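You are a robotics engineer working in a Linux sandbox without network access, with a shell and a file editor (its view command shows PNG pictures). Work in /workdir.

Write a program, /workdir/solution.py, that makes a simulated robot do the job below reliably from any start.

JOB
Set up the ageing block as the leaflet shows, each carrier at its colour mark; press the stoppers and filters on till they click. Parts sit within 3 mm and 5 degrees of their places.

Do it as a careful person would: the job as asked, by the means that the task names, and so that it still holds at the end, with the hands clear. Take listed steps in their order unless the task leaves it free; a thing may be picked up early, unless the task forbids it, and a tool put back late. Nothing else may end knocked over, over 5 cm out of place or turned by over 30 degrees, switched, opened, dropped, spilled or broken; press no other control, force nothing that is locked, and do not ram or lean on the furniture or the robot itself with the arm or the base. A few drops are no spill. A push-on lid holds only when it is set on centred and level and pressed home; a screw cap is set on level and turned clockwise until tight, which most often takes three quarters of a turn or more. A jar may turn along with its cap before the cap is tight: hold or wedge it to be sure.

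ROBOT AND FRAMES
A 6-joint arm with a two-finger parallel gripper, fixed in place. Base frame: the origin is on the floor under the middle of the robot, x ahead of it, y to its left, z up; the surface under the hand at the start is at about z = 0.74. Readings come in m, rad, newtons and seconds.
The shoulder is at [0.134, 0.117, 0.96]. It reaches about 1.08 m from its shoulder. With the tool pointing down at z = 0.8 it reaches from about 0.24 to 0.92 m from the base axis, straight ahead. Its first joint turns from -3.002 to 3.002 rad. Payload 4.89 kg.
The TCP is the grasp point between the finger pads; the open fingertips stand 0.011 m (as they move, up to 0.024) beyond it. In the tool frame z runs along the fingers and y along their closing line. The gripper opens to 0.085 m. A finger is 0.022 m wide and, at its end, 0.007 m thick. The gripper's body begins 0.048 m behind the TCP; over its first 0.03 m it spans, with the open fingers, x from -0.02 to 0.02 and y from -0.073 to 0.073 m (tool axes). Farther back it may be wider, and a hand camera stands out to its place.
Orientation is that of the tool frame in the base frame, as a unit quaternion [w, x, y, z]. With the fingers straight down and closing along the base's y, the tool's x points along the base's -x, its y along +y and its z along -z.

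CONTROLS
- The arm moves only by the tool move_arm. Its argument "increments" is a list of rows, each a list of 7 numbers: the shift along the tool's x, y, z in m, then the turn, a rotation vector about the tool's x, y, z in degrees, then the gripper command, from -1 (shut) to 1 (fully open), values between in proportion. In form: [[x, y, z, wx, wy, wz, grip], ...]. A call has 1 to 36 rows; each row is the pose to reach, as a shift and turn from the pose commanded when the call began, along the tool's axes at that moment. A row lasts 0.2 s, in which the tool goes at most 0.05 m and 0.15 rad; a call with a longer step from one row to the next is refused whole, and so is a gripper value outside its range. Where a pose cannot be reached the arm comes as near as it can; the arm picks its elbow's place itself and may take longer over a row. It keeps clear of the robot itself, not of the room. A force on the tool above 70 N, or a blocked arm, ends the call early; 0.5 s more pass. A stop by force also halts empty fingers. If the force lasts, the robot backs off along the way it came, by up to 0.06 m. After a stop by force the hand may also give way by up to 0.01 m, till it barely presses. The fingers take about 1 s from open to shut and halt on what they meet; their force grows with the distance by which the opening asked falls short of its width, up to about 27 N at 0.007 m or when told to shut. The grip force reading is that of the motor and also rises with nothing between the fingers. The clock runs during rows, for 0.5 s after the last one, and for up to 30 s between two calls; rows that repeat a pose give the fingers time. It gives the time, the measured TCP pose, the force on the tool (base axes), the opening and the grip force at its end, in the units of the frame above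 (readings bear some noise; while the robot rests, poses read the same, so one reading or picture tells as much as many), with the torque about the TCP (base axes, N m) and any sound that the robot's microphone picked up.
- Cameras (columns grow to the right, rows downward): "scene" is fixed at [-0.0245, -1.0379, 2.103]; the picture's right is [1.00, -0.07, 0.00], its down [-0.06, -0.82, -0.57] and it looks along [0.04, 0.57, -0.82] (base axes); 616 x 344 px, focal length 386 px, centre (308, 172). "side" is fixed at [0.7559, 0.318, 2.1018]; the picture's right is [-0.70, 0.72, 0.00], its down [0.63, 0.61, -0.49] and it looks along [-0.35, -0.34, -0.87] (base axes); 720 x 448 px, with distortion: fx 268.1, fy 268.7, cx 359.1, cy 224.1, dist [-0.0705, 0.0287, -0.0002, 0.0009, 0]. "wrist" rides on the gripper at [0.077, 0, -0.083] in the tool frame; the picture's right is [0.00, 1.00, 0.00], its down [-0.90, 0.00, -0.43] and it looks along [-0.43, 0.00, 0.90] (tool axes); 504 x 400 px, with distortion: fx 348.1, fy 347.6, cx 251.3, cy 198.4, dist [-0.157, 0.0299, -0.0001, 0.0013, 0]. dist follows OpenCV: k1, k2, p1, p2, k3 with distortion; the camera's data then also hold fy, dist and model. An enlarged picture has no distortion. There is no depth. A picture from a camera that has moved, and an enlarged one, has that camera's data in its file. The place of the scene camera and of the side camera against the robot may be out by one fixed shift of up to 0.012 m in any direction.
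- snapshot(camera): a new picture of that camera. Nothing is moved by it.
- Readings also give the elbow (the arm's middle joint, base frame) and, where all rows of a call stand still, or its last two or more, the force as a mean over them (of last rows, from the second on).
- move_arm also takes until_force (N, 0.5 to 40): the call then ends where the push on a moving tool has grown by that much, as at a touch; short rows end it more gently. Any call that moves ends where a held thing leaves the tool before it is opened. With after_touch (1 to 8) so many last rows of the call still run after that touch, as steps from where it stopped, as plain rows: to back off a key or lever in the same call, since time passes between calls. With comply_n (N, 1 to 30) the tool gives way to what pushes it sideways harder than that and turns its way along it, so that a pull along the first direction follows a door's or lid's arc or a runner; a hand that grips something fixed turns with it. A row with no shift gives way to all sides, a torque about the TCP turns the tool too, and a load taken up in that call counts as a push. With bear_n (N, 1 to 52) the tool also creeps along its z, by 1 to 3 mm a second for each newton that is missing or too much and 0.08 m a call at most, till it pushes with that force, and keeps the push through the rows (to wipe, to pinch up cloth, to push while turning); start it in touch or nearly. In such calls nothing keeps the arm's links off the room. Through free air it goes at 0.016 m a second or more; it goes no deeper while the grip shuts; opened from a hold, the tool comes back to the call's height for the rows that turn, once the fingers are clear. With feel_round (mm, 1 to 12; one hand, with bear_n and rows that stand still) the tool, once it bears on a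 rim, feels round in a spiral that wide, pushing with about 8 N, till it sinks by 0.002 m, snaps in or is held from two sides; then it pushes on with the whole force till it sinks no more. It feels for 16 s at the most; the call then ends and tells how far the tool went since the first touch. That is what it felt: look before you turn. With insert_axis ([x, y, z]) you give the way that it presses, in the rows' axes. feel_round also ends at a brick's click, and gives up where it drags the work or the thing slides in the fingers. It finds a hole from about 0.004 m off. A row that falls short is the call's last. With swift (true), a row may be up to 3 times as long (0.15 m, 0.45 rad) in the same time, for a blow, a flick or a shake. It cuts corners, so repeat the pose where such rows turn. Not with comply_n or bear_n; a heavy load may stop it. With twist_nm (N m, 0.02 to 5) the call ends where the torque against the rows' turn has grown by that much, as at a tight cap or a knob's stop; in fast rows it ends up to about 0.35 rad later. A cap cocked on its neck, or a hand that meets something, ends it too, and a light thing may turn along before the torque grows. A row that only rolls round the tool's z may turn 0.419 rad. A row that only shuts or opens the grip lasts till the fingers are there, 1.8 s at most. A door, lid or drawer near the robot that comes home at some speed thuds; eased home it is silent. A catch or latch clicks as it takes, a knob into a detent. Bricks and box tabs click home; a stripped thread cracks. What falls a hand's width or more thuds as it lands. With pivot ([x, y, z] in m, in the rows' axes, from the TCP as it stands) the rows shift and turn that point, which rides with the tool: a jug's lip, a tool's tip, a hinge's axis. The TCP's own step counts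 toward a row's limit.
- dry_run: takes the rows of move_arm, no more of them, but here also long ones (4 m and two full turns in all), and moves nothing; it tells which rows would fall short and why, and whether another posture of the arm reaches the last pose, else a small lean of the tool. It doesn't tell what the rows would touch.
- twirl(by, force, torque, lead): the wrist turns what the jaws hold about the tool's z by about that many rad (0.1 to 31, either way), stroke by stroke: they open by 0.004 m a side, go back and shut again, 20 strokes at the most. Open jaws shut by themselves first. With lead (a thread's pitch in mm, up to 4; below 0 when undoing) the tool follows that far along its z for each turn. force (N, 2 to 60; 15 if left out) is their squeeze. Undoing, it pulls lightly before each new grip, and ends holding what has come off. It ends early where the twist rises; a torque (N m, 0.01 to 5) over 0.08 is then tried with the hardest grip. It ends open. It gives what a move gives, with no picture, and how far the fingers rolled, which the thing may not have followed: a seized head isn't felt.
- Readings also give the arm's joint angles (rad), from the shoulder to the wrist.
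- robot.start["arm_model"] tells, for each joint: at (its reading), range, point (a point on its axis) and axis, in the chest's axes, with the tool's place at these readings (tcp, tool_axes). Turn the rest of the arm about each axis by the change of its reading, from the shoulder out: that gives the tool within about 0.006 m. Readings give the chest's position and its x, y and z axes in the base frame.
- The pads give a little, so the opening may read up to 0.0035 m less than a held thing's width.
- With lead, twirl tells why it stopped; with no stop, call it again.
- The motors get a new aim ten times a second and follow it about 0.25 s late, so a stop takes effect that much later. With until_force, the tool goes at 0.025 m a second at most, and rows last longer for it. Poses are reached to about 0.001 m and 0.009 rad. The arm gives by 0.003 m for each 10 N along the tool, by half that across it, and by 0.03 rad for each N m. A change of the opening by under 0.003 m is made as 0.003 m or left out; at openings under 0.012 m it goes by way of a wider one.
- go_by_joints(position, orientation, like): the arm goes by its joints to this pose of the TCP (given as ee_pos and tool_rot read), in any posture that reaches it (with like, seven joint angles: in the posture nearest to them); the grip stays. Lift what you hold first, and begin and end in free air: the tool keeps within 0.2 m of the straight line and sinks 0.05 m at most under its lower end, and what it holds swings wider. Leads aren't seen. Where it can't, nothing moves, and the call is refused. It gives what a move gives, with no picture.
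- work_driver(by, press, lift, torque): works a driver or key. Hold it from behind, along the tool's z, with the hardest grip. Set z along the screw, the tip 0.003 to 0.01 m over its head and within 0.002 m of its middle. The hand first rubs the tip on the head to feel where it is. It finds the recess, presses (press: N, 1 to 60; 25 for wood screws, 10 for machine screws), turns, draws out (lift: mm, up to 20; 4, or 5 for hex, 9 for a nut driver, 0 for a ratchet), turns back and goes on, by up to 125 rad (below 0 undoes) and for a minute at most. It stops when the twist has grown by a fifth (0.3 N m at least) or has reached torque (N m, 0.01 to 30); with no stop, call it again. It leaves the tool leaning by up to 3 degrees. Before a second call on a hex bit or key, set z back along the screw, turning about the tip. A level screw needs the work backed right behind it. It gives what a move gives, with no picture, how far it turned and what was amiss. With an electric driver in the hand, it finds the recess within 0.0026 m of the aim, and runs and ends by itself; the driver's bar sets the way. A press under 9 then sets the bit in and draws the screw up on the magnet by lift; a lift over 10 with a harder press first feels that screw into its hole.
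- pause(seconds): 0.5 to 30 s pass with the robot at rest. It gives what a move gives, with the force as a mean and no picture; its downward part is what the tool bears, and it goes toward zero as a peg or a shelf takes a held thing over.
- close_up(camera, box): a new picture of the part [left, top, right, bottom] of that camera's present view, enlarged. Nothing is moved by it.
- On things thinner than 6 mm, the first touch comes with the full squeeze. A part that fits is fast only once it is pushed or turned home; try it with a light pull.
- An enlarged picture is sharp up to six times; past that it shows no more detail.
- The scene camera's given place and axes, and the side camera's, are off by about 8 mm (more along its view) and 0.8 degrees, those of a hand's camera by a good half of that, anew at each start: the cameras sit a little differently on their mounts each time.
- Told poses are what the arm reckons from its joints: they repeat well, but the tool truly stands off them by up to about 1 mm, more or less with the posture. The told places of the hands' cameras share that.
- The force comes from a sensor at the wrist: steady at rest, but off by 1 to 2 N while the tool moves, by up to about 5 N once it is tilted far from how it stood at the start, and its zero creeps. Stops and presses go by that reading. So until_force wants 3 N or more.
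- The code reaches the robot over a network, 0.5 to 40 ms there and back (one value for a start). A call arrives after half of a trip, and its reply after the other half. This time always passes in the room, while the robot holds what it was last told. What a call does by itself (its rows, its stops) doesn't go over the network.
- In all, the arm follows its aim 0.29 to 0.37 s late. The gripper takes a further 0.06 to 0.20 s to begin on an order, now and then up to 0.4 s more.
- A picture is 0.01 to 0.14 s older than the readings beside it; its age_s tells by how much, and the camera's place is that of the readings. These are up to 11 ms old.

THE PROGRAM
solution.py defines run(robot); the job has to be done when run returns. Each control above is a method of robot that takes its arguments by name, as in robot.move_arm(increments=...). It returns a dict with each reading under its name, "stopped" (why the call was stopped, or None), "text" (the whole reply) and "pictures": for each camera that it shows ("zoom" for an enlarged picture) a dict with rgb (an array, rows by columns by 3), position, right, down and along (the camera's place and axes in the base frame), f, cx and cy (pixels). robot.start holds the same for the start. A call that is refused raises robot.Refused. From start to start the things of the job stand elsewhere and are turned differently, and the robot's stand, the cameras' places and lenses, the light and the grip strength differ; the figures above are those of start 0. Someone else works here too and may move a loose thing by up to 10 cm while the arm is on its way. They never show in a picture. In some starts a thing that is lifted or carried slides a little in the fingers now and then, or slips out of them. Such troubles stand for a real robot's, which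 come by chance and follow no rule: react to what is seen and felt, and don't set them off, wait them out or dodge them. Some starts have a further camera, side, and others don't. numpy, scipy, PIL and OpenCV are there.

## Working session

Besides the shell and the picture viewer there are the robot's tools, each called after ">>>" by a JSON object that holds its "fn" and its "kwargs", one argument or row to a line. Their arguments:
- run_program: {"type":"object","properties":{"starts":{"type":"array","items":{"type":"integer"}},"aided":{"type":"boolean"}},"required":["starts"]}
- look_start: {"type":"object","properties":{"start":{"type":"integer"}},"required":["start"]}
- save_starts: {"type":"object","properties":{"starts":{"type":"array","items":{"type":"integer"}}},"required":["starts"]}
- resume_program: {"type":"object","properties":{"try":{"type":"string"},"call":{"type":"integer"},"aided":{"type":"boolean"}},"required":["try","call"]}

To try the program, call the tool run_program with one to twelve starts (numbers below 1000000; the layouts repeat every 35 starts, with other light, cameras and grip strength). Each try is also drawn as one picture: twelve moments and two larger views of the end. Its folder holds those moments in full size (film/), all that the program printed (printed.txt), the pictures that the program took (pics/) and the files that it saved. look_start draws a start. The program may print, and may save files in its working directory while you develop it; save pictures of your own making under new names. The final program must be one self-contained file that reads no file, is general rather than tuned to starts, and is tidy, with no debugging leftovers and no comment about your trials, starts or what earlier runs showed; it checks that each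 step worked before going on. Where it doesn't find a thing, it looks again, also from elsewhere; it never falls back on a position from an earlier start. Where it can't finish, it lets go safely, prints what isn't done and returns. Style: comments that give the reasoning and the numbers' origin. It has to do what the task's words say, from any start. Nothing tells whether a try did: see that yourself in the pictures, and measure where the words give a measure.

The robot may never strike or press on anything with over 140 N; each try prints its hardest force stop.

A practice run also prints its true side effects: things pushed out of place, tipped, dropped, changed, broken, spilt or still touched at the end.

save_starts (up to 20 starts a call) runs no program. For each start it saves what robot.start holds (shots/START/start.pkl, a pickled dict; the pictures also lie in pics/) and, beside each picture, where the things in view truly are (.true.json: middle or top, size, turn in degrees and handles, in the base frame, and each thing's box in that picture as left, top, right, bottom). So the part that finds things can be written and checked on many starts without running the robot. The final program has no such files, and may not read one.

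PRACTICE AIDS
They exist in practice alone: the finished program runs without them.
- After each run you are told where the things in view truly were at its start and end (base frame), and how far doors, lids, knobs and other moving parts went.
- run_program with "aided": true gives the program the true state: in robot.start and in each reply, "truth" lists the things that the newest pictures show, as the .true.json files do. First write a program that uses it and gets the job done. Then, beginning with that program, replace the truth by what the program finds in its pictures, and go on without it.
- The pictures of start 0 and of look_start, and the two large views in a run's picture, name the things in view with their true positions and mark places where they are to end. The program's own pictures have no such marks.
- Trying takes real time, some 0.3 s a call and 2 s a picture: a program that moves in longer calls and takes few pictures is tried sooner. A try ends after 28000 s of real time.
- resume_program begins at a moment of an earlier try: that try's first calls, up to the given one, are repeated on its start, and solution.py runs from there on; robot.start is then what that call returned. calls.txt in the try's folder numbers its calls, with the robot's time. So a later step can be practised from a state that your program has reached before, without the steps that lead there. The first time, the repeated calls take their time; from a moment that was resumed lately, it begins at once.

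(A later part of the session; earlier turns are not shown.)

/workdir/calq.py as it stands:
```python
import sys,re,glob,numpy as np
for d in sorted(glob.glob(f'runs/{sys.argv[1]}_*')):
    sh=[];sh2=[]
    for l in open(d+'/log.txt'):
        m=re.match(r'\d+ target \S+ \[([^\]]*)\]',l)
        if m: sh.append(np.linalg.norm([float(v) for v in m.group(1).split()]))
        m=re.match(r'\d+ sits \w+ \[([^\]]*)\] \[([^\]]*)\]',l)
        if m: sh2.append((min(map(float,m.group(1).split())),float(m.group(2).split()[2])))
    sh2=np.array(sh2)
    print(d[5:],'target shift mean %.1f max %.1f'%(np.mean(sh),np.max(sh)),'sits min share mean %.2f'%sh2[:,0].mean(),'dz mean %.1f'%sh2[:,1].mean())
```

>>> {"fn": "run_program", "kwargs": {
  "starts": [48,53,83,70,71,74,50,51]
}}

```text
start 48: the program ran to its end; ended at 1222 s after 664 calls; force stops 0; side effects: none; picture: runs/038_start48/film.png
truly, at the start (base frame, m): ageing block middle [0.433, 0.551, 0.768], turned -174.0 degrees; ageing tube middle [0.169, 0.58, 0.795], turned -86.0 degrees; specimen carrier middle [0.649, 0.394, 0.823], turned -48.0 degrees; ageing tube middle [0.175, 0.785, 0.803], turned -1.0 degrees; specimen carrier middle [0.695, 0.342, 0.823], turned -48.0 degrees; ageing tube middle [0.143, 0.643, 0.795], turned -58.0 degrees; specimen carrier middle [0.602, 0.446, 0.823], turned -48.0 degrees; dial thermometer middle [0.564, 0.305, 0.753], turned 166.0 degrees; bored stopper middle [0.094, 0.717, 0.754], turned 148.0 degrees; air filter middle [0.793, 0.453, 0.752], turned 20.0 degrees; bored stopper middle [0.214, 0.722, 0.762], turned -48.0 degrees; air filter middle [0.445, 0.323, 0.752], turned -104.0 degrees; bored stopper middle [0.246, 0.679, 0.762],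 turned 143.0 degrees; air filter middle [0.721, 0.476, 0.752], turned -49.0 degrees; tube board middle [0.243, 0.748, 0.759], turned -48.0 degrees; ageing leaflet middle [0.614, 0.724, 0.873], turned -45.0 degrees
truly, at the end (base frame, m): ageing block middle [0.433, 0.551, 0.768], turned -174.0 degrees; ageing tube middle [0.514, 0.559, 0.807], turned -108.0 degrees; specimen carrier middle [0.514, 0.558, 0.831], turned 7.0 degrees; ageing tube middle [0.455, 0.554, 0.807], turned -31.0 degrees; specimen carrier middle [0.456, 0.554, 0.831], turned 6.0 degrees; ageing tube middle [0.396, 0.548, 0.807], turned -84.0 degrees; specimen carrier middle [0.397, 0.549, 0.831], turned 7.0 degrees; dial thermometer middle [0.344, 0.543, 0.795], turned -21.0 degrees; bored stopper middle [0.514, 0.559, 0.862], turned 105.0 degrees; air filter middle [0.514, 0.558, 0.906], turned 36.0 degrees; bored stopper middle [0.396, 0.548, 0.862], turned -70.0 degrees; air filter middle [0.456, 0.554, 0.906], turned -73.0 degrees; bored stopper middle [0.455, 0.554, 0.862], turned 106.0 degrees; air filter middle [0.396, 0.548, 0.906], turned -119.0 degrees; tube board middle [0.243, 0.748, 0.759], turned -48.0 degrees; ageing leaflet middle [0.614, 0.724, 0.873], turned -45.0 degrees
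truly, parts that move: brown kit box right lid wing turns from 90 (shut) to 0 (open) degrees: 0 at the start, 0 to 0 on the way, 0 at the end; brown kit box lid flap turns from 90 (shut) to 0 (open) degrees: 0 at the start, 0 to 0 on the way, 0 at the end
thermometer for the small hole: the thermometer didn't come up (stopped in row 2: the held thing left the tool; the commanded pose is now the measured one)
filter for bore 3: the arm was stopped on its way (stopped in row 9: the held thing left the tool; the commanded pose is now the measured one)
All is set up.

start 53: the program ran to its end; ended at 983 s after 522 calls; force stops 0; side effects: none; picture: runs/038_start53/film.png
truly, at the start (base frame, m): ageing block middle [0.791, -0.205, 0.768], turned -93.0 degrees; ageing tube middle [0.663, 0.145, 0.795], turned 21.0 degrees; specimen carrier middle [0.807, -0.472, 0.823], turned -90.0 degrees; ageing tube middle [0.643, -0.058, 0.795], turned 6.0 degrees; specimen carrier middle [0.807, -0.542, 0.823], turned -90.0 degrees; ageing tube middle [0.733, 0.136, 0.803], turned 0.0 degrees; specimen carrier middle [0.807, -0.402, 0.823], turned -90.0 degrees; dial thermometer middle [0.638, -0.652, 0.749], turned 151.0 degrees; bored stopper middle [0.677, -0.22, 0.754], turned 157.0 degrees; air filter middle [0.809, -0.707, 0.752], turned 170.0 degrees; bored stopper middle [0.635, -0.005, 0.754], turned -83.0 degrees; air filter middle [0.633, -0.502, 0.752], turned -170.0 degrees; bored stopper middle [0.882, -0.029, 0.756], turned 78.0 degrees; air filter middle [0.876, -0.395, 0.752], turned 54.0 degrees; tube board middle [0.77, 0.062, 0.759], turned -90.0 degrees; brown kit box lid flap middle [0.79, 0.227, 0.741], turned to 0.0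 degrees (shut 90.0, open 0.0)
truly, at the end (base frame, m): ageing block middle [0.791, -0.205, 0.768], turned -93.0 degrees; ageing tube middle [0.793, -0.183, 0.807], turned -4.0 degrees; specimen carrier middle [0.797, -0.124, 0.831], turned -92.0 degrees; ageing tube middle [0.789, -0.243, 0.807], turned -7.0 degrees; specimen carrier middle [0.794, -0.182, 0.831], turned -93.0 degrees; ageing tube middle [0.796, -0.124, 0.807], turned -18.0 degrees; specimen carrier middle [0.788, -0.243, 0.831], turned -94.0 degrees; dial thermometer middle [0.785, -0.294, 0.796], turned 107.0 degrees; bored stopper middle [0.793, -0.183, 0.862], turned 164.0 degrees; air filter middle [0.788, -0.243, 0.906], turned -171.0 degrees; bored stopper middle [0.796, -0.124, 0.862], turned -94.0 degrees; air filter middle [0.797, -0.124, 0.906], turned -135.0 degrees; bored stopper middle [0.789, -0.243, 0.862], turned 163.0 degrees; air filter middle [0.794, -0.182, 0.906], turned 66.0 degrees; tube board middle [0.77, 0.062, 0.759], turned -90.0 degrees; brown kit box lid flap middle [0.79, 0.227, 0.741], turned to 0.0 degrees (shut 90.0, open 0.0)
truly, parts that move: brown kit box lid flap turns from 90 (shut) to 0 (open) degrees: 0 at the start, 0 to 0 on the way, 0 at the end; brown kit box right lid wing turns from 90 (shut) to 0 (open) degrees: 0 at the start, 0 to 0 on the way, 0 at the end; brown kit box lid turns from 90 (shut) to 0 (open) degrees: 0 at the start, 0 to 0 on the way, 0 at the end
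All is set up.

start 83: the program ran to its end; ended at 972 s after 523 calls; force stops 0; side effects: none; picture: runs/038_start83/film.png
truly, at the start (base frame, m): ageing block middle [0.433, 0.551, 0.768], turned -174.0 degrees; ageing tube middle [0.169, 0.58, 0.795], turned -86.0 degrees; specimen carrier middle [0.649, 0.394, 0.823], turned -48.0 degrees; ageing tube middle [0.175, 0.785, 0.803], turned -1.0 degrees; specimen carrier middle [0.695, 0.342, 0.823], turned -48.0 degrees; ageing tube middle [0.143, 0.643, 0.795], turned -58.0 degrees; specimen carrier middle [0.602, 0.446, 0.823], turned -48.0 degrees; dial thermometer middle [0.564, 0.305, 0.753], turned 166.0 degrees; bored stopper middle [0.094, 0.717, 0.754], turned 148.0 degrees; air filter middle [0.793, 0.453, 0.752], turned 20.0 degrees; bored stopper middle [0.214, 0.722, 0.762], turned -48.0 degrees; air filter middle [0.445, 0.323, 0.752], turned -104.0 degrees; bored stopper middle [0.246, 0.679, 0.762], turned 143.0 degrees; air filter middle [0.721, 0.476, 0.752], turned -49.0 degrees; carrier board middle [0.635, 0.342, 0.759], turned -48.0 degrees
truly, at the end (base frame, m): ageing block middle [0.433, 0.551, 0.768], turned -174.0 degrees; ageing tube middle [0.514, 0.559, 0.807], turned -109.0 degrees; specimen carrier middle [0.514, 0.56, 0.831], turned 7.0 degrees; ageing tube middle [0.455, 0.553, 0.807], turned -32.0 degrees; specimen carrier middle [0.455, 0.552, 0.831], turned 6.0 degrees; ageing tube middle [0.396, 0.547, 0.807], turned -88.0 degrees; specimen carrier middle [0.395, 0.547, 0.831], turned 5.0 degrees; dial thermometer middle [0.343, 0.542, 0.795], turned -130.0 degrees; bored stopper middle [0.514, 0.559, 0.862], turned 102.0 degrees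; air filter middle [0.514, 0.56, 0.906], turned 40.0 degrees; bored stopper middle [0.455, 0.553, 0.862], turned -72.0 degrees; air filter middle [0.455, 0.552, 0.906], turned -83.0 degrees; bored stopper middle [0.396, 0.547, 0.862], turned 122.0 degrees; air filter middle [0.396, 0.547, 0.906], turned -29.0 degrees; carrier board middle [0.635, 0.342, 0.759], turned -48.0 degrees
truly, parts that move: brown kit box right lid wing turns from 90 (shut) to 0 (open) degrees: 0 at the start, 0 to 0 on the way, 0 at the end; brown kit box lid flap turns from 90 (shut) to 0 (open) degrees: 0 at the start, 0 to 0 on the way, 0 at the end
All is set up.

start 70: the program ran to its end; ended at 1240 s after 691 calls; force stops 0; side effects: none; picture: runs/038_start70/film.png
truly, at the start (base frame, m): ageing block middle [0.823, -0.208, 0.768], turned -93.0 degrees; ageing tube middle [0.871, 0.21, 0.756], turned 137.0 degrees; specimen carrier middle [0.8, -0.475, 0.823], turned -88.0 degrees; ageing tube middle [0.716, -0.216, 0.795], turned -30.0 degrees; specimen carrier middle [0.803, -0.545, 0.823], turned -88.0 degrees; ageing tube middle [0.654, -0.312, 0.795], turned -180.0 degrees; specimen carrier middle [0.798, -0.405, 0.823], turned -88.0 degrees; dial thermometer middle [0.798, -0.637, 0.753], turned -104.0 degrees; bored stopper middle [0.705, 0.049, 0.762], turned 76.0 degrees; air filter middle [0.745, -0.423, 0.76], turned -110.0 degrees; bored stopper middle [0.644, -0.153, 0.754], turned 85.0 degrees; air filter middle [0.597, -0.547, 0.752], turned 179.0 degrees; bored stopper middle [0.604, 0.107, 0.754], turned 146.0 degrees; air filter middle [0.682, -0.452, 0.76], turned -110.0 degrees; brown kit box right lid wing middle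 [0.632, 0.327, 0.741], turned to 0.0 degrees (shut 90.0, open 0.0); brown kit box lid flap middle [0.74, 0.227, 0.741], turned to -0.0 degrees (shut 90.0, open 0.0)
truly, at the end (base frame, m): ageing block middle [0.823, -0.208, 0.768], turned -93.0 degrees; ageing tube middle [0.822, -0.245, 0.807], turned 86.0 degrees; specimen carrier middle [0.828, -0.127, 0.831], turned -94.0 degrees; ageing tube middle [0.827, -0.126, 0.807], turned -21.0 degrees; specimen carrier middle [0.823, -0.187, 0.831], turned -93.0 degrees; ageing tube middle [0.824, -0.186, 0.807], turned -159.0 degrees; specimen carrier middle [0.823, -0.245, 0.831], turned -92.0 degrees; dial thermometer middle [0.82, -0.298, 0.796], turned -3.0 degrees; bored stopper middle [0.827, -0.126, 0.862], turned 59.0 degrees; air filter middle [0.822, -0.245, 0.906], turned -97.0 degrees; bored stopper middle [0.824, -0.186, 0.862], turned 88.0 degrees; air filter middle [0.824, -0.187, 0.906], turned -155.0 degrees; bored stopper middle [0.822, -0.245, 0.862], turned 86.0 degrees; air filter middle [0.828, -0.127, 0.906], turned -82.0 degrees; brown kit box right lid wing middle [0.632, 0.327, 0.741], turned to 0.0 degrees (shut 90.0, open 0.0); brown kit box lid flap middle [0.74, 0.227, 0.741], turned to -0.0 degrees (shut 90.0, open 0.0)
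truly, parts that move: brown kit box right lid wing turns from 90 (shut) to 0 (open) degrees: 0 at the start, 0 to 0 on the way, 0 at the end; brown kit box lid flap turns from 90 (shut) to 0 (open) degrees: -0 at the start, -0 to -0 on the way, -0 at the end; brown kit box lid turns from 90 (shut) to 0 (open) degrees: -0 at the start, -0 to -0 on the way, -0 at the end; brown kit box left lid wing turns from 90 (shut) to 0 (open) degrees: 0 at the start, 0 to 0 on the way, 0 at the end; brown kit box left back ear turns from 90 (shut) to 0 (open) degrees: 0 at the start, 0 to 0 on the way, 0 at the end
thermometer for the small hole: no thermometer for it is to be seen
tube for bore 2: the tube didn't come up (stopped in row 2: the held thing left the tool; the commanded pose is now the measured one)
stopper for bore 3: the stopper is no longer where it was
All is set up.

start 71: the program ran to its end; ended at 1097 s after 607 calls; force stops 0; side effects: none; picture: runs/038_start71/film.png
truly, at the start (base frame, m): ageing block middle [0.816, -0.118, 0.768], turned -90.0 degrees; ageing tube middle [0.912, 0.044, 0.795], turned 18.0 degrees; specimen carrier middle [0.815, -0.367, 0.823], turned -90.0 degrees; ageing tube middle [0.699, 0.013, 0.795], turned -156.0 degrees; specimen carrier middle [0.815, -0.437, 0.823], turned -90.0 degrees; ageing tube middle [0.684, -0.178, 0.795], turned 92.0 degrees; specimen carrier middle [0.815, -0.297, 0.823], turned -90.0 degrees; dial thermometer middle [0.639, -0.301, 0.749], turned 171.0 degrees; bored stopper middle [0.654, 0.078, 0.754], turned -165.0 degrees; air filter middle [0.725, -0.513, 0.76], turned -137.0 degrees; bored stopper middle [0.642, 0.244, 0.754], turned 118.0 degrees;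 air filter middle [0.641, -0.447, 0.752], turned -65.0 degrees; bored stopper middle [0.69, -0.08, 0.754], turned 20.0 degrees; air filter middle [0.779, -0.523, 0.76], turned 68.0 degrees; tube board middle [0.77, 0.162, 0.759], turned -90.0 degrees
truly, at the end (base frame, m): ageing block middle [0.816, -0.118, 0.768], turned -90.0 degrees; ageing tube middle [0.815, -0.036, 0.807], turned 5.0 degrees; specimen carrier middle [0.816, -0.036, 0.831], turned -90.0 degrees; ageing tube middle [0.816, -0.156, 0.807], turned -172.0 degrees; specimen carrier middle [0.817, -0.095, 0.831], turned -90.0 degrees; ageing tube middle [0.816, -0.095, 0.807], turned 105.0 degrees; specimen carrier middle [0.816, -0.157, 0.831], turned -89.0 degrees; dial thermometer middle [0.817, -0.207, 0.795], turned 37.0 degrees; bored stopper middle [0.815, -0.036, 0.862], turned -172.0 degrees; air filter middle [0.817, -0.095, 0.906], turned -102.0 degrees; bored stopper middle [0.816, -0.095, 0.862], turned 97.0 degrees; air filter middle [0.816, -0.036, 0.906], turned -42.0 degrees; bored stopper middle [0.816, -0.156, 0.862], turned 19.0 degrees; air filter middle [0.816, -0.157, 0.906], turned 91.0 degrees; tube board middle [0.77, 0.162, 0.759], turned -90.0 degrees
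truly, parts that move: brown kit box right lid wing turns from 90 (shut) to 0 (open) degrees: 0 at the start, 0 to 0 on the way, 0 at the end; brown kit box lid turns from 90 (shut) to 0 (open) degrees: 0 at the start, 0 to 0 on the way, 0 at the end; brown kit box lid flap turns from 90 (shut) to 0 (open) degrees: 0 at the start, 0 to 0 on the way, 0 at the end
filter for bore 1: the fingers didn't get hold of the filter
All is set up.

start 74: the program ran to its end; ended at 970 s after 526 calls; force stops 0; side effects: none; picture: runs/038_start74/film.png
truly, at the start (base frame, m): ageing block middle [0.758, 0.198, 0.768], turned -92.0 degrees; ageing tube middle [0.625, 0.223, 0.795], turned -34.0 degrees; specimen carrier middle [0.715, -0.067, 0.823], turned -90.0 degrees; ageing tube middle [0.594, 0.281, 0.795], turned 3.0 degrees; specimen carrier middle [0.715, -0.137, 0.823], turned -90.0 degrees; ageing tube middle [0.558, 0.343, 0.795], turned -124.0 degrees; specimen carrier middle [0.715, 0.003, 0.823], turned -90.0 degrees; dial thermometer middle [0.53, -0.064, 0.749], turned 15.0 degrees; bored stopper middle [0.792, 0.427, 0.754], turned -154.0 degrees; air filter middle [0.845, -0.213, 0.752], turned -160.0 degrees; bored stopper middle [0.664, 0.541, 0.762], turned 32.0 degrees; air filter middle [0.554, -0.17, 0.752], turned 173.0 degrees; bored stopper middle [0.628, 0.083, 0.754], turned -81.0 degrees; air filter middle [0.856, -0.111, 0.752], turned -49.0 degrees
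truly, at the end (base frame, m): ageing block middle [0.758, 0.198, 0.768], turned -92.0 degrees; ageing tube middle [0.757, 0.16, 0.807], turned -39.0 degrees; specimen carrier middle [0.761, 0.281, 0.831], turned -92.0 degrees; ageing tube middle [0.761, 0.28, 0.807], turned 0.0 degrees; specimen carrier middle [0.758, 0.22, 0.831], turned -91.0 degrees; ageing tube middle [0.758, 0.22, 0.807], turned -139.0 degrees; specimen carrier middle [0.757, 0.16, 0.831], turned -92.0 degrees; dial thermometer middle [0.754, 0.109, 0.796], turned 140.0 degrees; bored stopper middle [0.757, 0.16, 0.862], turned -168.0 degrees; air filter middle [0.761, 0.28, 0.906], turned -121.0 degrees; bored stopper middle [0.761, 0.28, 0.862], turned 45.0 degrees; air filter middle [0.757, 0.16, 0.906], turned -151.0 degrees; bored stopper middle [0.758, 0.22, 0.862], turned -69.0 degrees; air filter middle [0.758, 0.22, 0.906], turned -28.0 degrees
truly, parts that move: brown kit box right lid wing turns from 90 (shut) to 0 (open) degrees: 0 at the start, 0 to 0 on the way, 0 at the end; brown kit box lid flap turns from 90 (shut) to 0 (open) degrees: 0 at the start, 0 to 0 on the way, 0 at the end
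All is set up.

start 50: the program ran to its end; ended at 1113 s after 597 calls; force stops 0; side effects: none; picture: runs/038_start50/film.png
truly, at the start (base frame, m): ageing block middle [0.733, -0.248, 0.768], turned -92.0 degrees; ageing tube middle [0.54, 0.067, 0.795], turned -94.0 degrees; specimen carrier middle [0.667, -0.511, 0.823], turned -89.0 degrees; ageing tube middle [0.543, 0.009, 0.795], turned -136.0 degrees; specimen carrier middle [0.668, -0.581, 0.823], turned -89.0 degrees; ageing tube middle [0.594, -0.171, 0.795], turned -76.0 degrees; specimen carrier middle [0.666, -0.441, 0.823], turned -89.0 degrees; dial thermometer middle [0.758, -0.424, 0.749], turned 76.0 degrees; bored stopper middle [0.65, 0.011, 0.762], turned -170.0 degrees; air filter middle [0.795, -0.574, 0.752], turned -61.0 degrees; bored stopper middle [0.584, -0.333, 0.754], turned -66.0 degrees; air filter middle [0.755, -0.486, 0.752], turned -102.0 degrees; bored stopper middle [0.533, -0.093, 0.754], turned -49.0 degrees; air filter middle [0.78, -0.662, 0.752], turned -6.0 degrees
truly, at the end (base frame, m): ageing block middle [0.733, -0.248, 0.768], turned -92.0 degrees; ageing tube middle [0.735, -0.226, 0.807], turned -117.0 degrees; specimen carrier middle [0.737, -0.166, 0.831], turned -91.0 degrees; ageing tube middle [0.736, -0.166, 0.807], turned -146.0 degrees; specimen carrier middle [0.734, -0.225, 0.831], turned -92.0 degrees; ageing tube middle [0.732, -0.285, 0.807], turned -78.0 degrees; specimen carrier middle [0.731, -0.286, 0.831], turned -92.0 degrees; dial thermometer middle [0.731, -0.338, 0.795], turned 118.0 degrees; bored stopper middle [0.735, -0.226, 0.862], turned 172.0 degrees; air filter middle [0.731, -0.286,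 0.906], turned -49.0 degrees; bored stopper middle [0.736, -0.166, 0.862], turned -45.0 degrees; air filter middle [0.737, -0.166, 0.906], turned -82.0 degrees; bored stopper middle [0.732, -0.285, 0.862], turned -43.0 degrees; air filter middle [0.734, -0.225, 0.906], turned 15.0 degrees
truly, parts that move: brown kit box left lid wing turns from 90 (shut) to 0 (open) degrees: 0 at the start, 0 to 0 on the way, 0 at the end; brown kit box lid turns from 90 (shut) to 0 (open) degrees: 0 at the start, 0 to 0 on the way, 0 at the end; brown kit box lid flap turns from 90 (shut) to 0 (open) degrees: 0 at the start, 0 to 0 on the way, 0 at the end; brown kit box right lid wing turns from 90 (shut) to 0 (open) degrees: 0 at the start, 0 to 0 on the way, 0 at the end
filter for bore 2: the filter is no longer where it was
All is set up.

start 51: the program ran to its end; ended at 1011 s after 546 calls; force stops 0; side effects: none; picture: runs/038_start51/film.png
truly, at the start (base frame, m): ageing block middle [0.662, 0.046, 0.768], turned 164.0 degrees; ageing tube middle [0.742, 0.178, 0.795], turned 142.0 degrees; specimen carrier middle [0.715, -0.167, 0.823], turned -90.0 degrees; ageing tube middle [0.509, 0.433, 0.756], turned -88.0 degrees; specimen carrier middle [0.715, -0.237, 0.823], turned -90.0 degrees; ageing tube middle [0.546, 0.326, 0.795], turned -162.0 degrees; specimen carrier middle [0.715, -0.097, 0.823], turned -90.0 degrees; dial thermometer middle [0.804, -0.287, 0.749], turned 42.0 degrees; bored stopper middle [0.78, 0.354, 0.754], turned 79.0 degrees; air filter middle [0.887, -0.171, 0.752], turned -56.0 degrees; bored stopper middle [0.617, 0.178, 0.754], turned 118.0 degrees; air filter middle [0.657, -0.22, 0.76], turned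 76.0 degrees; bored stopper middle [0.77, 0.422, 0.756], turned 16.0 degrees; air filter middle [0.536, -0.13, 0.752], turned -164.0 degrees; tube board middle [0.67, 0.362, 0.759], turned -90.0 degrees
truly, at the end (base frame, m): ageing block middle [0.662, 0.046, 0.768], turned 164.0 degrees; ageing tube middle [0.683, 0.039, 0.807], turned 131.0 degrees; specimen carrier middle [0.74, 0.022, 0.831], turned -14.0 degrees; ageing tube middle [0.626, 0.056, 0.807], turned -17.0 degrees; specimen carrier middle [0.682, 0.039, 0.831], turned -16.0 degrees; ageing tube middle [0.74, 0.022, 0.807], turned 166.0 degrees; specimen carrier middle [0.626, 0.055, 0.831], turned -15.0 degrees; dial thermometer middle [0.575, 0.072, 0.795], turned -176.0 degrees; bored stopper middle [0.683, 0.039, 0.862], turned 60.0 degrees; air filter middle [0.626, 0.056, 0.906], turned -42.0 degrees; bored stopper middle [0.74, 0.022, 0.862], turned 103.0 degrees; air filter middle [0.682, 0.039, 0.906], turned 98.0 degrees; bored stopper middle [0.626, 0.056, 0.862], turned -100.0 degrees; air filter middle [0.74, 0.022, 0.906], turned -143.0 degrees; tube board middle [0.67, 0.362, 0.759], turned -90.0 degrees
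truly, parts that move: brown kit box right lid wing turns from 90 (shut) to 0 (open) degrees: 0 at the start, 0 to 0 on the way, 0 at the end; brown kit box lid flap turns from 90 (shut) to 0 (open) degrees: 0 at the start, 0 to 0 on the way, 0 at the end
All is set up.
```

```bash
cd /workdir && cp -r src src_run038 && python3 calq.py 038; grep -h calibration runs/038_*/log.txt; for s in 48 70 71; do python3 summ.py 038 $s | grep -v doubtful | head -40; done
```

```text
038_start48 target shift mean 0.4 max 1.3 sits min share mean 0.73 dz mean -0.0
038_start50 target shift mean 0.3 max 1.0 sits min share mean 0.73 dz mean 0.2
038_start51 target shift mean 0.5 max 1.5 sits min share mean 0.85 dz mean -0.3
038_start53 target shift mean 0.4 max 1.1 sits min share mean 0.74 dz mean 0.3
038_start70 target shift mean 0.4 max 0.9 sits min share mean 0.75 dz mean -0.0
038_start71 target shift mean 0.4 max 1.0 sits min share mean 0.74 dz mean -0.1
038_start74 target shift mean 0.3 max 0.6 sits min share mean 0.77 dz mean 0.1
038_start83 target shift mean 0.4 max 1.0 sits min share mean 0.79 dz mean -0.3
64 calibration [ 2.437 -2.435  1.472  1.496 -2.97  -1.652 -0.    -0.98   0.053 -3.77  -6.634  0.   ] [0.99  0.984 0.99  0.991 0.99  0.954 0.985 0.981 0.952 0.933] 
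71 calibration [ 1.152 -2.674  4.822  0.299 -2.488  4.812  0.     0.204  0.601  1.723  0.336  0.   ] [0.991 0.994 0.988 0.994 0.991 0.988 0.989 0.989 0.973 0.968] 
126 calibration [ 4.78   5.171 -6.162 -2.486 -3.179  1.918 -0.     0.29  -1.844 -1.727  0.524  0.   ] [0.997 0.996 0.998 0.998 0.997 0.987 0.998 0.998 0.988 0.993] 
61 calibration [-1.533  3.2   -3.84  -3.219 -6.367 -1.271  0.    -0.702  0.521 -0.787 -3.513  0.   ] [0.991 0.994 0.992 0.992 0.993 0.969 0.987 0.993 0.99  0.991] 
65 calibration [-0.858 -1.467 -6.346  1.322  6.781  4.293 -0.    -2.332  1.594  0.942 -1.124  0.   ] [0.993 0.995 0.994 0.994 0.994 0.982 0.992 0.995 0.992 0.993] 
62 calibration [ -1.205  -2.971   7.87  -11.649   3.813  -5.785  -0.     -1.065  -0.224  -1.832  -0.05   -0.   ] [0.992 0.992 0.995 0.995 0.995 0.982 0.993 0.994 0.993 0.994] 
67 calibration [ 1.414  1.769  8.213 -2.402 -4.337 -1.301 -0.    -0.774 -0.675  0.059 -0.945  0.   ] [0.994 0.985 0.993 0.995 0.994 0.98  0.993 0.994 0.983 0.983] 
65 calibration [-0.477 -6.626  2.504  5.427  3.305  1.564 -0.     0.376 -1.682 -0.956 -0.559 -0.   ] [0.995 0.949 0.994 0.995 0.994 0.96  0.991 0.989 0.954 0.961] 
== runs/038_start48
  303 TROUBLE the thermometer didn't come up (stopped in row 2: the held thing left the tool) 
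  377 plan thermometer 5.746 True 2.95 20.64 60 
  423 sits thermometer [0.86 0.895] [ 0.745 0.257 -0.341] 2.739 [n007] 
  546 held tube 0.6736 [-0.592 -0.145 -1.382] [ 0.105 -0.112 0.01 ] first 0.6736 other 0.6761 [n020] 
  591 held carrier 0.7463 [ 0.019 -0.628 2.388] [ 0.233 -0.043 -0.716] first 0.7463 other 0.7669 [n025] 
  1022 !! thud stopped in row 9: the held thing left the tool [0.496 0.546 0.994] 0 
  1022 TROUBLE the arm was stopped on its way (stopped in row 9: the held thing left the tool) 
  1082 plan filter 7.957 False 28.12 37.75 37.5 
  1112 set down filter [-0.153 0.243 0.55 ] stopped in row 6: the force on the tool changed by as much as was asked; the commanded pose now lies on the 
  1127 plan filter 12.29 False 11.62 60.08 30 
  1156 set down filter [ 0.094 -0.264 0.026] stopped in row 7: the force on the tool changed by as much as was asked; the commanded pose now lies on the
  1190 held filter 0.838 [-1.157 -1.846 -1.161] [ 0.026 0.622 -0.121] first 0.838 other 0.8604 [n082] 
  twists 0.7 -0.3 0.8 0.3 0.5 1.0 1.0 0.3 0.6 real 1134 MB [381.0]
== runs/038_start70
  255 inspect thermometer 0.1629 [ 0.688 -0.758 0.753] 76.79 0.01403 
  272 inspect thermometer 0.2135 [0.902 0.356 0.75 ] 83.6 0.01682 
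  272 TROUBLE no thermometer for it is to be seen 
  337 inspect thermometer 0.217 [ 0.634 -0.779 0.744] 87.52 0.006179 
  468 TROUBLE the tube didn't come up (stopped in row 2: the held thing left the tool) 
  583 plan tube 7.057 False 5.062 15.01 0 
  614 set down tube [0.359 0.074 0.73 ] stopped in row 6: the force on the tool changed by as much as was asked; the commanded pose now lies on the row'
  655 held tube 0.7332 [-0.831 2.056 -1.003] [-0.123 0.23 0.134] first 0.7332 other 0.7245 [n022] 
  909 !! None stopped in row 3: the held thing left the tool [ 0.643 -0.152 0.781] 0.0329 
  966 hover stopper [0.064] 0.0004052 True [n057] 
  966 TROUBLE the stopper is no longer where it was 
  978 inspect stopper 0.03003 [0.616 0.101 0.759] 72.95 0.02995 
  twists 0.6 -0.4 0.9 -1.3 -0.4 1.1 -1.4 -0.3 1.2 real 1091 MB [376.0]
== runs/038_start71
  263 plan thermometer 6.739 False 4.254 1.432 1.5 
  291 set down thermometer [-0.235 -0.447 1.234] stopped in row 5: the force on the tool changed by as much as was asked; the commanded pose now lies on
  330 held thermometer 0.8888 [-0.619 1.872 -0.079] [ 0.294 -0.775 0.015] first 0.8888 other 0.8721 [n005] 
  354 sits thermometer [0.907 0.91 ] [-0.93 -0.11 -0.598] 2.637 [n007] 
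  522 held carrier 0.8088 [ 0.207 -0.344 -1.777] [ 0.103 0.14 -0.053] first 0.8088 other 0.8324 [n025] 
  875 TROUBLE the fingers didn't get hold of the filter 
  937 inspect filter 0.02465 [ 0.716 -0.513 0.758] 73.98 0.01884 
  twists -0.1 4.6 -0.3 0.4 -0.0 -0.2 0.2 0.1 -0.2 0.4 real 984 MB [389.0]
```

```bash
cd /workdir && cat src/j_find.py
```

```text
# ---------------------------------------------------------------- making out a part

# How much colour counts beside the edges in a match.
COLOUR_WEIGHT = 0.6


def sight_masks(world, part, pose, pictures):
    """For each picture, which points of a part's outline no other thing hides.

    A part that is still sought is itself among the clutter, which then doesn't count."""
    return {picture: world.in_sight(part.kind.outline(pose, picture.camera.at)[0], picture.camera.at, (part,),
                                    clutter=part.pose is not None) for picture in pictures}


def fit_part(world, part, pose, pictures, reaches=(0.003, 0.002, 0.001, 0.0006),
             leeway=(0.004, 0.004, 0.003, 0.1, 0.1, 0.1)):
    """The part's pose that fits the pictures best, and each picture's share of edges found."""
    clear = sight_masks(world, part, pose, pictures)

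    def outline(x, picture):
        points, tangents, seen = part.kind.outline(pose.nudged(x), picture.camera.at)
        return points, tangents, seen & clear[picture]

    x, _, shares = fit_outline(outline, leeway, pictures, reaches)
    return pose.nudged(x), shares


def tint(kind, colour):
    """From 0 to 1: how much a log colour, less that of the bench, looks like this kind of part."""
    def ramp(value, low, high):
        return np.clip((value - low) / (high - low), 0, 1)

    red, green, blue = np.moveaxis(colour, -1, 0)
    if kind is TUBE:
        # The glass is faintly teal.
        return (ramp(green - 0.6 * red - 0.4 * blue, 0.01, 0.06)
                * ramp(green - blue, -0.06, -0.01) * ramp(blue - red, -0.15, -0.05))
    if kind is FILTER:
        # Yellow.
        return ramp(np.minimum(red, green + 0.1) - blue, 0.1, 0.5)
    if kind is STOPPER:
        # Cream: light, and only a little yellow.
        return ramp(red + 2 * np.clip(red - blue, -0.1, 0.12), 0.1, 0.5) * ramp(red - blue, 0.5, 0.3)
    # A carrier has any strong colour, the steel thermometer none.
    return ramp(np.ptp(colour, axis=-1), 0.15, 0.5) * (kind is CARRIER)


@functools.lru_cache(8)
def tints(world, kind, picture):
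    return tint(kind, np.log(picture.smooth() + 8) - world.bench_colour) * picture.open


def standing_out(world, kind, pose, picture, shifts=np.zeros((1, 3))):
    """For each shift of the pose, how much more of the kind's colour shows inside it than beside it."""
    inner, outer = (tints(world, kind, picture)[picture.index(picture.project(points + shifts[:, None]))].mean(1)
                    for points in kind.surround(pose, picture.camera.at))
    return inner - outer


def hue(world, pictures, points, skip=()):
    """The direction in which the colour at these points departs from grey."""
    colours = np.vstack([picture.colours(points[world.in_sight(points, picture.camera.at, skip, clutter=False)])
                         for picture in pictures])
    colours = np.log(colours + 8) - world.bench_colour
    colours -= colours.mean(1, keepdims=True)
    return unit((colours * norm(colours)[:, None]).sum(0))


def match(world, part, pose, pictures):
    """From 0 to about 1.2: how well the pictures' edges and colours follow the part at this pose."""
    total, count, whole = 0.0, 0, 1
    for picture, clear in sight_masks(world, part, pose, pictures).items():
        points, tangents, seen = part.kind.outline(pose, picture.camera.at)
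        whole = max(whole, seen.sum())
        seen = seen & clear & picture.shows(points)
        spread = round(max(0.0004 * picture.scale(pose.at), 0.7), 1)
        total, count = total + agreement(picture, points[seen], tangents[seen], spread).sum(), count + seen.sum()
    colour = np.mean([standing_out(world, part.kind, pose, picture) for picture in pictures])
    # A few points in sight prove nothing.
    return total / max(count, 0.6 * whole) + COLOUR_WEIGHT * colour


def stances(kind, place, floor, lying):
    """Poses in which a part may stand (or lie) with its axis over the place, each with shifts to try."""
    square = grid(span(-0.018, 0.018, 0.002), span(-0.018, 0.018, 0.002), (0.0,))
    for tilt, height in kind.rests + kind.leans:
        at = place + (floor + height) * UP
        if tilt % 180 == 0 and not lying:
            for yaw in np.radians(np.arange(0, 180, 15)) if kind is CARRIER else (0.0,):
                yield Pose(at, tilted(tilt, yaw)), square
        elif tilt % 180 and lying:
            # A thermometer is spotted by its dial, a tube or a carrier anywhere along its length.
            mark, along = (kind.handles[0], 0.012) if kind is THERMOMETER else (0, max(0.8 * kind.half, 0.012))
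            shifts = grid(span(-along, along, 0.003) - mark, span(-0.01, 0.01, 0.0025))
            for yaw in np.radians(np.arange(0, 360, 6 if kind.half > 0.02 else 15)):
                yield Pose(at, tilted(tilt, yaw)), shifts @ np.array([level(yaw), level(yaw + np.pi / 2)])


def rough_match(world, kind, pose, shifts, pictures):
    """The best of these shifts of the pose, by widened edges: (score, pose)."""
    total = np.zeros(len(shifts))
    for picture in pictures:
        points, tangents, seen = kind.outline(pose, picture.camera.at)
        points, tangents = points[seen][::2], tangents[seen][::2]
        _, normals = trace(picture, points, tangents)
        field = picture.edges(round(max(0.0012 * picture.scale(pose.at), 1.2)))
        along = ((normals[:, 0] - 1j * normals[:, 1]) ** 2).astype(np.complex64)
        total += (field[picture.index(picture.project(points + shifts[:, None]))] @ along).real / len(points)
        total += COLOUR_WEIGHT * standing_out(world, kind, pose, picture, shifts)
    return total.max() / len(pictures), pose.shifted(shifts[total.argmax()])


def search_place(world, part, place, pictures):
    """The pose that suits a part best at this place: (match, pose)."""
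    kind, found = part.kind, [(0.0, None)]
    for lying, floor in itertools.product((False, True), world.floors(place)):
        middle = place + (floor + (0.014 if lying else kind.half)) * UP
        ends = middle + np.outer((-1, 0, 1), 0 * UP if lying else kind.half * UP)
        merits = [(picture.shows(ends) & world.in_sight(ends + 0.01 * UP, picture.camera.at, (part,), False)).sum()
                  - norm(picture.camera.at - middle) for picture in pictures]
        views = [pictures[k] for k in np.argsort(merits)[::-1][:4] if merits[k] > 0]
        if not views:
            continue
        rough = [rough_match(world, kind, *stance, views[:3]) for stance in stances(kind, place, floor, lying)]
        tried = []
        for _, pose in sorted(rough, key=lambda pair: -pair[0]):
            if len(tried) < 3 and all(angle(pose.axis, other) > 25 for other in tried):
                tried.append(pose.axis)
                pose, _ = fit_part(world, part, pose, views, (0.003, 0.002, 0.001))
                if not world.taken(part, pose):
                    found.append((match(world, part, pose, views), pose))
    return best_of(found)


def polish(world, part, pose, pictures):
    """Fits from several starts close by, since one rim is easily taken for the next: (match, pose)."""
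    best = -1.0, pose
    steps = [Pose(0.004 * way @ pose.axes, np.eye(3)) for way in (0 * UP, pose.axis, -pose.axis, UP, -UP)]
    if part.kind is TUBE:
        # Only its band tells a tube's ends apart.
        steps.insert(1, Pose(np.zeros(3), turn([np.pi, 0, 0])))
    for step in steps:
        fitted, _ = fit_part(world, part, best[1] * step, pictures)
        best = best_of([best, (match(world, part, fitted, pictures), fitted)])
    return best


def place_of(kind, pose):
    """The place on the bench by which a part is sought: its middle, or a thermometer's dial."""
    return pose(kind.handles[0] * UP * (kind is THERMOMETER)) * (1, 1, 0)


def extent(kind, pose):
    """Points round a part, to frame it in a picture."""
    return pose(np.vstack([kind.rims[0][::3], kind.half * UP, -kind.half * UP]))


def apart(kind, one, other):
    """How far a part's ends are from each other at two poses."""
    ends = np.outer((-1, 1), kind.half * UP)
    return norm(one(ends) - other(ends)).max()


def close_views(arm, part, pose, avoid=()):
    """Two enlarged pictures of a part at pose, from free directions that lie well apart.

    The directions in avoid (a list, which grows) have been tried already."""
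    points = extent(part.kind, pose)[::4]
    views = arm.viewpoints(pose.at, (0.22, 0.27, 0.33, 0.40))
    if not views:
        raise Trouble(f"the camera can't get a view of the {part}")
    costs = []
    for tool, sight in views:
        line = pose.at + span(0.1, 0.9, 0.05)[:, None] * (tool(LENS) - pose.at)
        hidden = (1 - arm.world.in_sight(points, tool(LENS), (part,)).mean()
                  + 4 * (arm.world.clutter_gaps(line) < 0.01).mean())
        # Seen along its axis a part shows little of its tilt.
        end_on = max(abs(sight @ pose.axis) - 0.85, 0)
        stale = sum(max(1 - angle(sight, other) / 25, 0) for other in avoid)
        slant = abs(angle(sight, -UP) - 35) / 50
        costs.append(4 * hidden + 8 * end_on + stale + slant + 4 * norm(tool(LENS) - pose.at))
    pictures, sights = [], []
    for _ in range(2):
        alike = [sum(max(1 - angle(sight, other) / 45, 0) for other in sights) for _, sight in views]
        efforts = [arm.effort(tool) for tool, _ in views]
        tool, sight = views[np.argmin(np.array(costs) + 4 * np.array(alike) + 0.3 * np.array(efforts))]
        arm.travel(tool)
        pictures.append(arm.world.strike_out(arm.close_up(extent(part.kind, pose), 0.015)))
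        sights.append(sight)
    return pictures, sights


def inspect(arm, part):
    """Looks closely at where a part is thought to be. Its pose is then measured, or None."""
    world, kind, tried = arm.world, part.kind, []
    for _ in range(3):
        pose = part.pose
        pictures, sights = close_views(arm, part, pose, tried)
        tried += sights
        other = search_place(world, part, place_of(kind, pose), pictures)[1]
        score, part.pose = best_of([polish(world, part, start, pictures) for start in (pose, other) if start])
        note("inspect", part, score, part.pose.at, angle(part.pose.axis, UP), apart(kind, pose, part.pose))
        if score < 0.7 * kind.sure or world.taken(part, part.pose):
            break
        # A doubtful match, or a part that was partly out of the picture, gets another look.
        if score > kind.sure and apart(kind, pose, part.pose) < 0.015:
            if kind is CARRIER:
                part.hue = hue(world, pictures, part.pose(kind.inner), (part,))
            return True
    part.pose = None
    return False


# ---------------------------------------------------------------- finding the parts

def round_places(kind, chart, pictures, most):
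    """Places where the pictures' edges form the rims on top of a standing stopper or filter."""
    rims = joined([circle((0, 0, 0), radius, 32) for _, radius in kind.circles[-2:]])
    found = [hit for floor in (BENCH, BENCH + BOARD)
             for hit in chart.scan(chart.edges(pictures, floor + 2 * kind.half), *rims, (0.0,), most)]
    return [at for _, at, _ in sorted(found, key=lambda hit: -hit[0])[:most]]


def raised_places(world, chart, most):
    """Small things that stand up to 0.035 m high in the stereo points and are not known yet."""
    cloud = world.cloud[world.gaps(world.cloud, within=0.01) > 0.005]
    cells = np.round(chart.cells(cloud)).astype(int)
    inside = ((cells >= 0) & (cells < chart.shape)).all(1)
    low = cloud[:, 2] < world.floor(cloud) + 0.035
    maps = np.zeros((2, *chart.shape), np.float32)
    maps[(low[inside].astype(int), *cells[inside].T)] = 1
    size = 0.012 / chart.cell
    spots = cv2.GaussianBlur(maps[1], (0, 0), 0.6 * size) - cv2.GaussianBlur(maps[1] + 2 * maps[0], (0, 0), 2 * size)
    return chart.points(0, chart.peaks(spots, most))


def tinted_places(world, kind, chart, pictures, most):
    """Spots of the kind's colour."""
    colour, shown = chart.colours(pictures, BENCH + (0.045 if kind is CARRIER else 0.02))
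    likeness = tint(kind, colour - world.bench_colour) * shown
    size = min(kind.radius, 0.014) / chart.cell
    spots = cv2.GaussianBlur(likeness, (0, 0), 0.6 * size) - cv2.GaussianBlur(likeness, (0, 0), 2 * size)
    return chart.points(0, chart.peaks(spots - 0.03, most))


def likely_places(world, kind, pictures, most):
    """Sets of places worth a search for this kind of part, the likeliest first."""
    chart = bench_chart(world)
    if kind is CARRIER and CARRIER_BOARD in world.fixtures:
        yield [world.fixtures[CARRIER_BOARD]((x, 0, 0)) * (1, 1, 0) for x in CARRIER_BOARD.holes[:3, 0]]
    if kind in (STOPPER, FILTER):
        yield round_places(kind, chart, pictures, most // 2)
    if kind is not THERMOMETER:
        yield tinted_places(world, kind, chart, pictures, most)
    yield raised_places(world, chart, most)


def seek(arm, kind, pictures, most):
    """Searches the survey's pictures for the lost parts of a kind, and checks each find from close by."""
    world, doubtful, tried = arm.world, [], []
    lost = [part for part in world.parts if part.kind is kind and part.pose is None and part is not arm.held]

    def check(pose):
        if lost and not world.taken(lost[0], pose) and all(apart(kind, pose, other) > 0.02 for other in tried):
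            tried.append(pose)
            lost[0].pose = pose
            map_clutter(world, keep=False)
            try:
                if inspect(arm, lost[0]):
                    lost.pop(0)
            except Trouble:
                lost[0].pose = None
            map_clutter(world)

    for places in likely_places(world, kind, pictures, most) if lost else ():
        for place in places:
            score, pose = search_place(world, lost[0], place, pictures)
            # From afar a standing carrier scores lower, but its rack's holes come first.
            if score > kind.sure * (0.6 if kind is CARRIER else 1.1):
                note("candidate", kind.name, score, pose.at)
                check(pose)
            elif score > 0.5 * kind.sure:
                doubtful.append((score, pose))
            if not lost:
                return
    for score, pose in sorted(doubtful, key=lambda pair: -pair[0])[:most]:
        if lost: note("doubtful", kind.name, score, pose.at)  # dbg
        check(pose)


def look_round(arm, thorough=0):
    """Surveys the bench anew and finds what is lost; each step of thorough looks from elsewhere and at more."""
    world = arm.world
    # Shut fingers would hide the middle of each picture.
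    arm.set_fingers(OPEN)
    rows = survey(arm, bearing(world.fixtures[BLOCK].at), (0, 16, -16)[thorough % 3])
    pictures = rows[0] + rows[1]
    block, _ = scan_fixture(BLOCK, bench_chart(world), pictures, np.radians(np.arange(0, 360, 3)))
    block, shares = fit_fixture(BLOCK, block, pictures)
    # The close views of the calibration are better, unless the block has been moved since.
    if shares.max() > 0.5 and norm(block(BLOCK.points) - world.fixtures[BLOCK](BLOCK.points)).max() > 0.003:
        world.move_block(block)
    world.bench_colour = bench_colour(world, pictures)
    find_boards(world, pictures)
    world.cloud = stereo_cloud(rows)
    for picture in pictures:
        world.strike_out(picture)
    for part in world.loose():
        views = [picture for picture in pictures if picture.shows(extent(part.kind, part.pose)).mean() > 0.8]
        if views and match(world, part, part.pose, views) < 0.45 * part.kind.sure:
            note("gone", part, match(world, part, part.pose, views))
            part.pose = None
    map_clutter(world)
    # The plainest kinds come first; each find makes the search for the rest easier.
    for kind in (CARRIER, FILTER, STOPPER, TUBE, THERMOMETER):
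        seek(arm, kind, pictures, 10 + 8 * thorough)
    return pictures
```

```bash
cd /workdir && grep -n -B8 -A10 "^875 TROUBLE" runs/038_start71/log.txt | cut -c1-200; echo; sed -n '/^2[3-9][0-9] /p;/^3[0-7][0-9] /p' runs/038_start70/log.txt | cut -c1-160; grep -B10 -A8 "^909 !!" runs/038_start70/log.txt | cut -c1-200
```

```text
139-837 !! snap None [ 0.816 -0.156  0.887] 0.0359 
140-837 push 22 -3.346 [-0.9 -0.4 22.8] 0.0359 True 
141-848 sits stopper [0.896 0.786] [ 0.241 -0.095 -0.614] 0.6752 [n062]
142-851 twist 0.2389 0.7044 [-0.839  0.754  0.167] 62 32.01 [n063]
143-860 inspect filter 1.133 [ 0.726 -0.512  0.76 ] 0.3662 0.0002056 
144-860 plan filter 0.006007 True 0 0.3662 6.936e-06 
145-866 hover filter [0.934] 0.0001523 True [n064]
146-870 grip filter 0 0.024 0 28.2 [-1.5 -0.3  0.1] 
147:875 TROUBLE the fingers didn't get hold of the filter 
148-889 inspect filter 1.194 [ 0.642 -0.446  0.752] 0.1748 0.0003367 
149-889 plan filter 0.008093 True 0 0.1748 6.936e-06 
150-893 hover filter [0.911] 0.0001751 True [n065]
151-898 grip filter 0.0242 0.024 0 34.3 [-1.3 -0.3  0.4] 
152-898 taken filter 0.7626 [ 0.046  1.018 -0.001] [0.06  0.012 0.063] [0.001 0.   ] [n066]
153-904 held filter 0.7505 [-0.077 -0.302  0.109] [ 0.03   0.203 -0.005] first 0.7505 other 0.7783 [n067]
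154-904 target 0.9146 [0.432 0.34  0.   ] [0.556 0.306] [n068]
155-917 !! snap stopped in row 11: the force on the tool changed by as much as was asked; the commanded pose now lies on the row's line, as far along as the tool got [ 0.816 -0.036  0.932] 0.0238 
156-917 push 15 0.6259 [-2.  -0.1  1.9] 0.0238 True 
157-926 sits filter [0.902 0.929] [ 0.855  0.173 -0.257] 0.1164 [n069]

232 inspect tube 0.9017 [0.87  0.211 0.757] 89.85 0.002915 
232 doubtful thermometer 0.3032 [ 0.685 -0.764  0.748] 
255 inspect thermometer 0.1629 [ 0.688 -0.758  0.753] 76.79 0.01403 
255 doubtful thermometer 0.2251 [0.906 0.366 0.743] 
272 inspect thermometer 0.2135 [0.902 0.356 0.75 ] 83.6 0.01682 
272 TROUBLE no thermometer for it is to be seen 
306 doubtful thermometer 0.3159 [ 0.633 -0.774  0.747] 
337 inspect thermometer 0.217 [ 0.634 -0.779  0.744] 87.52 0.006179 
337 doubtful thermometer 0.2885 [ 0.797 -0.642  0.755] 
345 inspect thermometer 0.5254 [ 0.798 -0.637  0.755] 74.89 0.0103 
352 inspect thermometer 0.5193 [ 0.798 -0.637  0.755] 74.85 0.0003109 
352 plan thermometer 2.66 True 0.3854 52.35 22.5 
361 hover thermometer [0.747] 0.0007703 True [n001]
366 grip thermometer 0.0283 0.029 0.3854 37.8 [-0.4  0.5 -0.1] 
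366 taken thermometer 0.6794 [ 0.419 -1.366  0.491] [-0.153  0.02  -0.083] [0.004 0.   ] [n002]
375 held thermometer 0.9079 [0.308 0.879 0.706] [-0.004 -0.1    0.001] first 0.9079 other 0.8762 [n003]
375 target 0.9698 [ 0.003 -0.389 -0.051] [ 0.003 -0.389] [n004]
856 target 0.8748 [-0.51   0.265  0.   ] [-0.023 -1.116] [n046]
865 held stopper 0.7494 [-0.083  0.02  -0.239] [-0.002  0.024  0.   ] first 0.7494 other 0.7711 [n047]
875 push 15 0.01491 [0.3 0.  1.4] 0.0355 False 
878 !! snap None [ 0.827 -0.125  0.886] 0.0353 
878 push 22 -4.882 [ 0.3 -0.4 19.5] 0.0353 True 
888 sits stopper [0.802 0.835] [-1.04   0.498 -0.481] 0.2068 [n048]
891 twist -1.326 0.6883 [-1.335  0.961  0.167] 62 26.53 [n049]
899 inspect stopper 0.9176 [ 0.643 -0.152  0.755] 0.3783 0.0004625 
899 plan stopper 0.1071 True 0 0.3783 1.09e-05 
904 hover stopper [0.901] 0.0001478 True [n050]
909 !! None stopped in row 3: the held thing left the tool; the commanded pose is now the measured one [ 0.643 -0.152  0.781] 0.0329 
911 grip stopper 0.0317 0.036 0 8.3 [ 0.7 -0.6  0.2] 
911 taken stopper 0.8779 [-1.017  0.331 -0.014] [-0.075  0.004 -0.025] [0.008 0.033] [n051]
917 held stopper 0.8485 [-0.047 -0.283 -0.451] [-0.018  0.313  0.005] first 0.8485 other 0.8841 [n052]
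917 target 0.8444 [-0.324 -0.059  0.   ] [ 0.856 -0.452] [n053]
926 held stopper 0.8322 [-0.04   0.452 -0.106] [-0.025  0.052  0.002] first 0.8322 other 0.8624 [n054]
936 push 15 1.054 [ 0.9 -0.3  2.3] 0.0331 False 
939 !! snap stopped in row 11: the force on the tool changed by as much as was asked; the commanded pose now lies on the row's line, as far along as the tool got [ 0.823 -0.184  0.89 ] 0.0331 
939 push 22 -0.3457 [ 1.1 -0.3  4.2] 0.0331 True 
```

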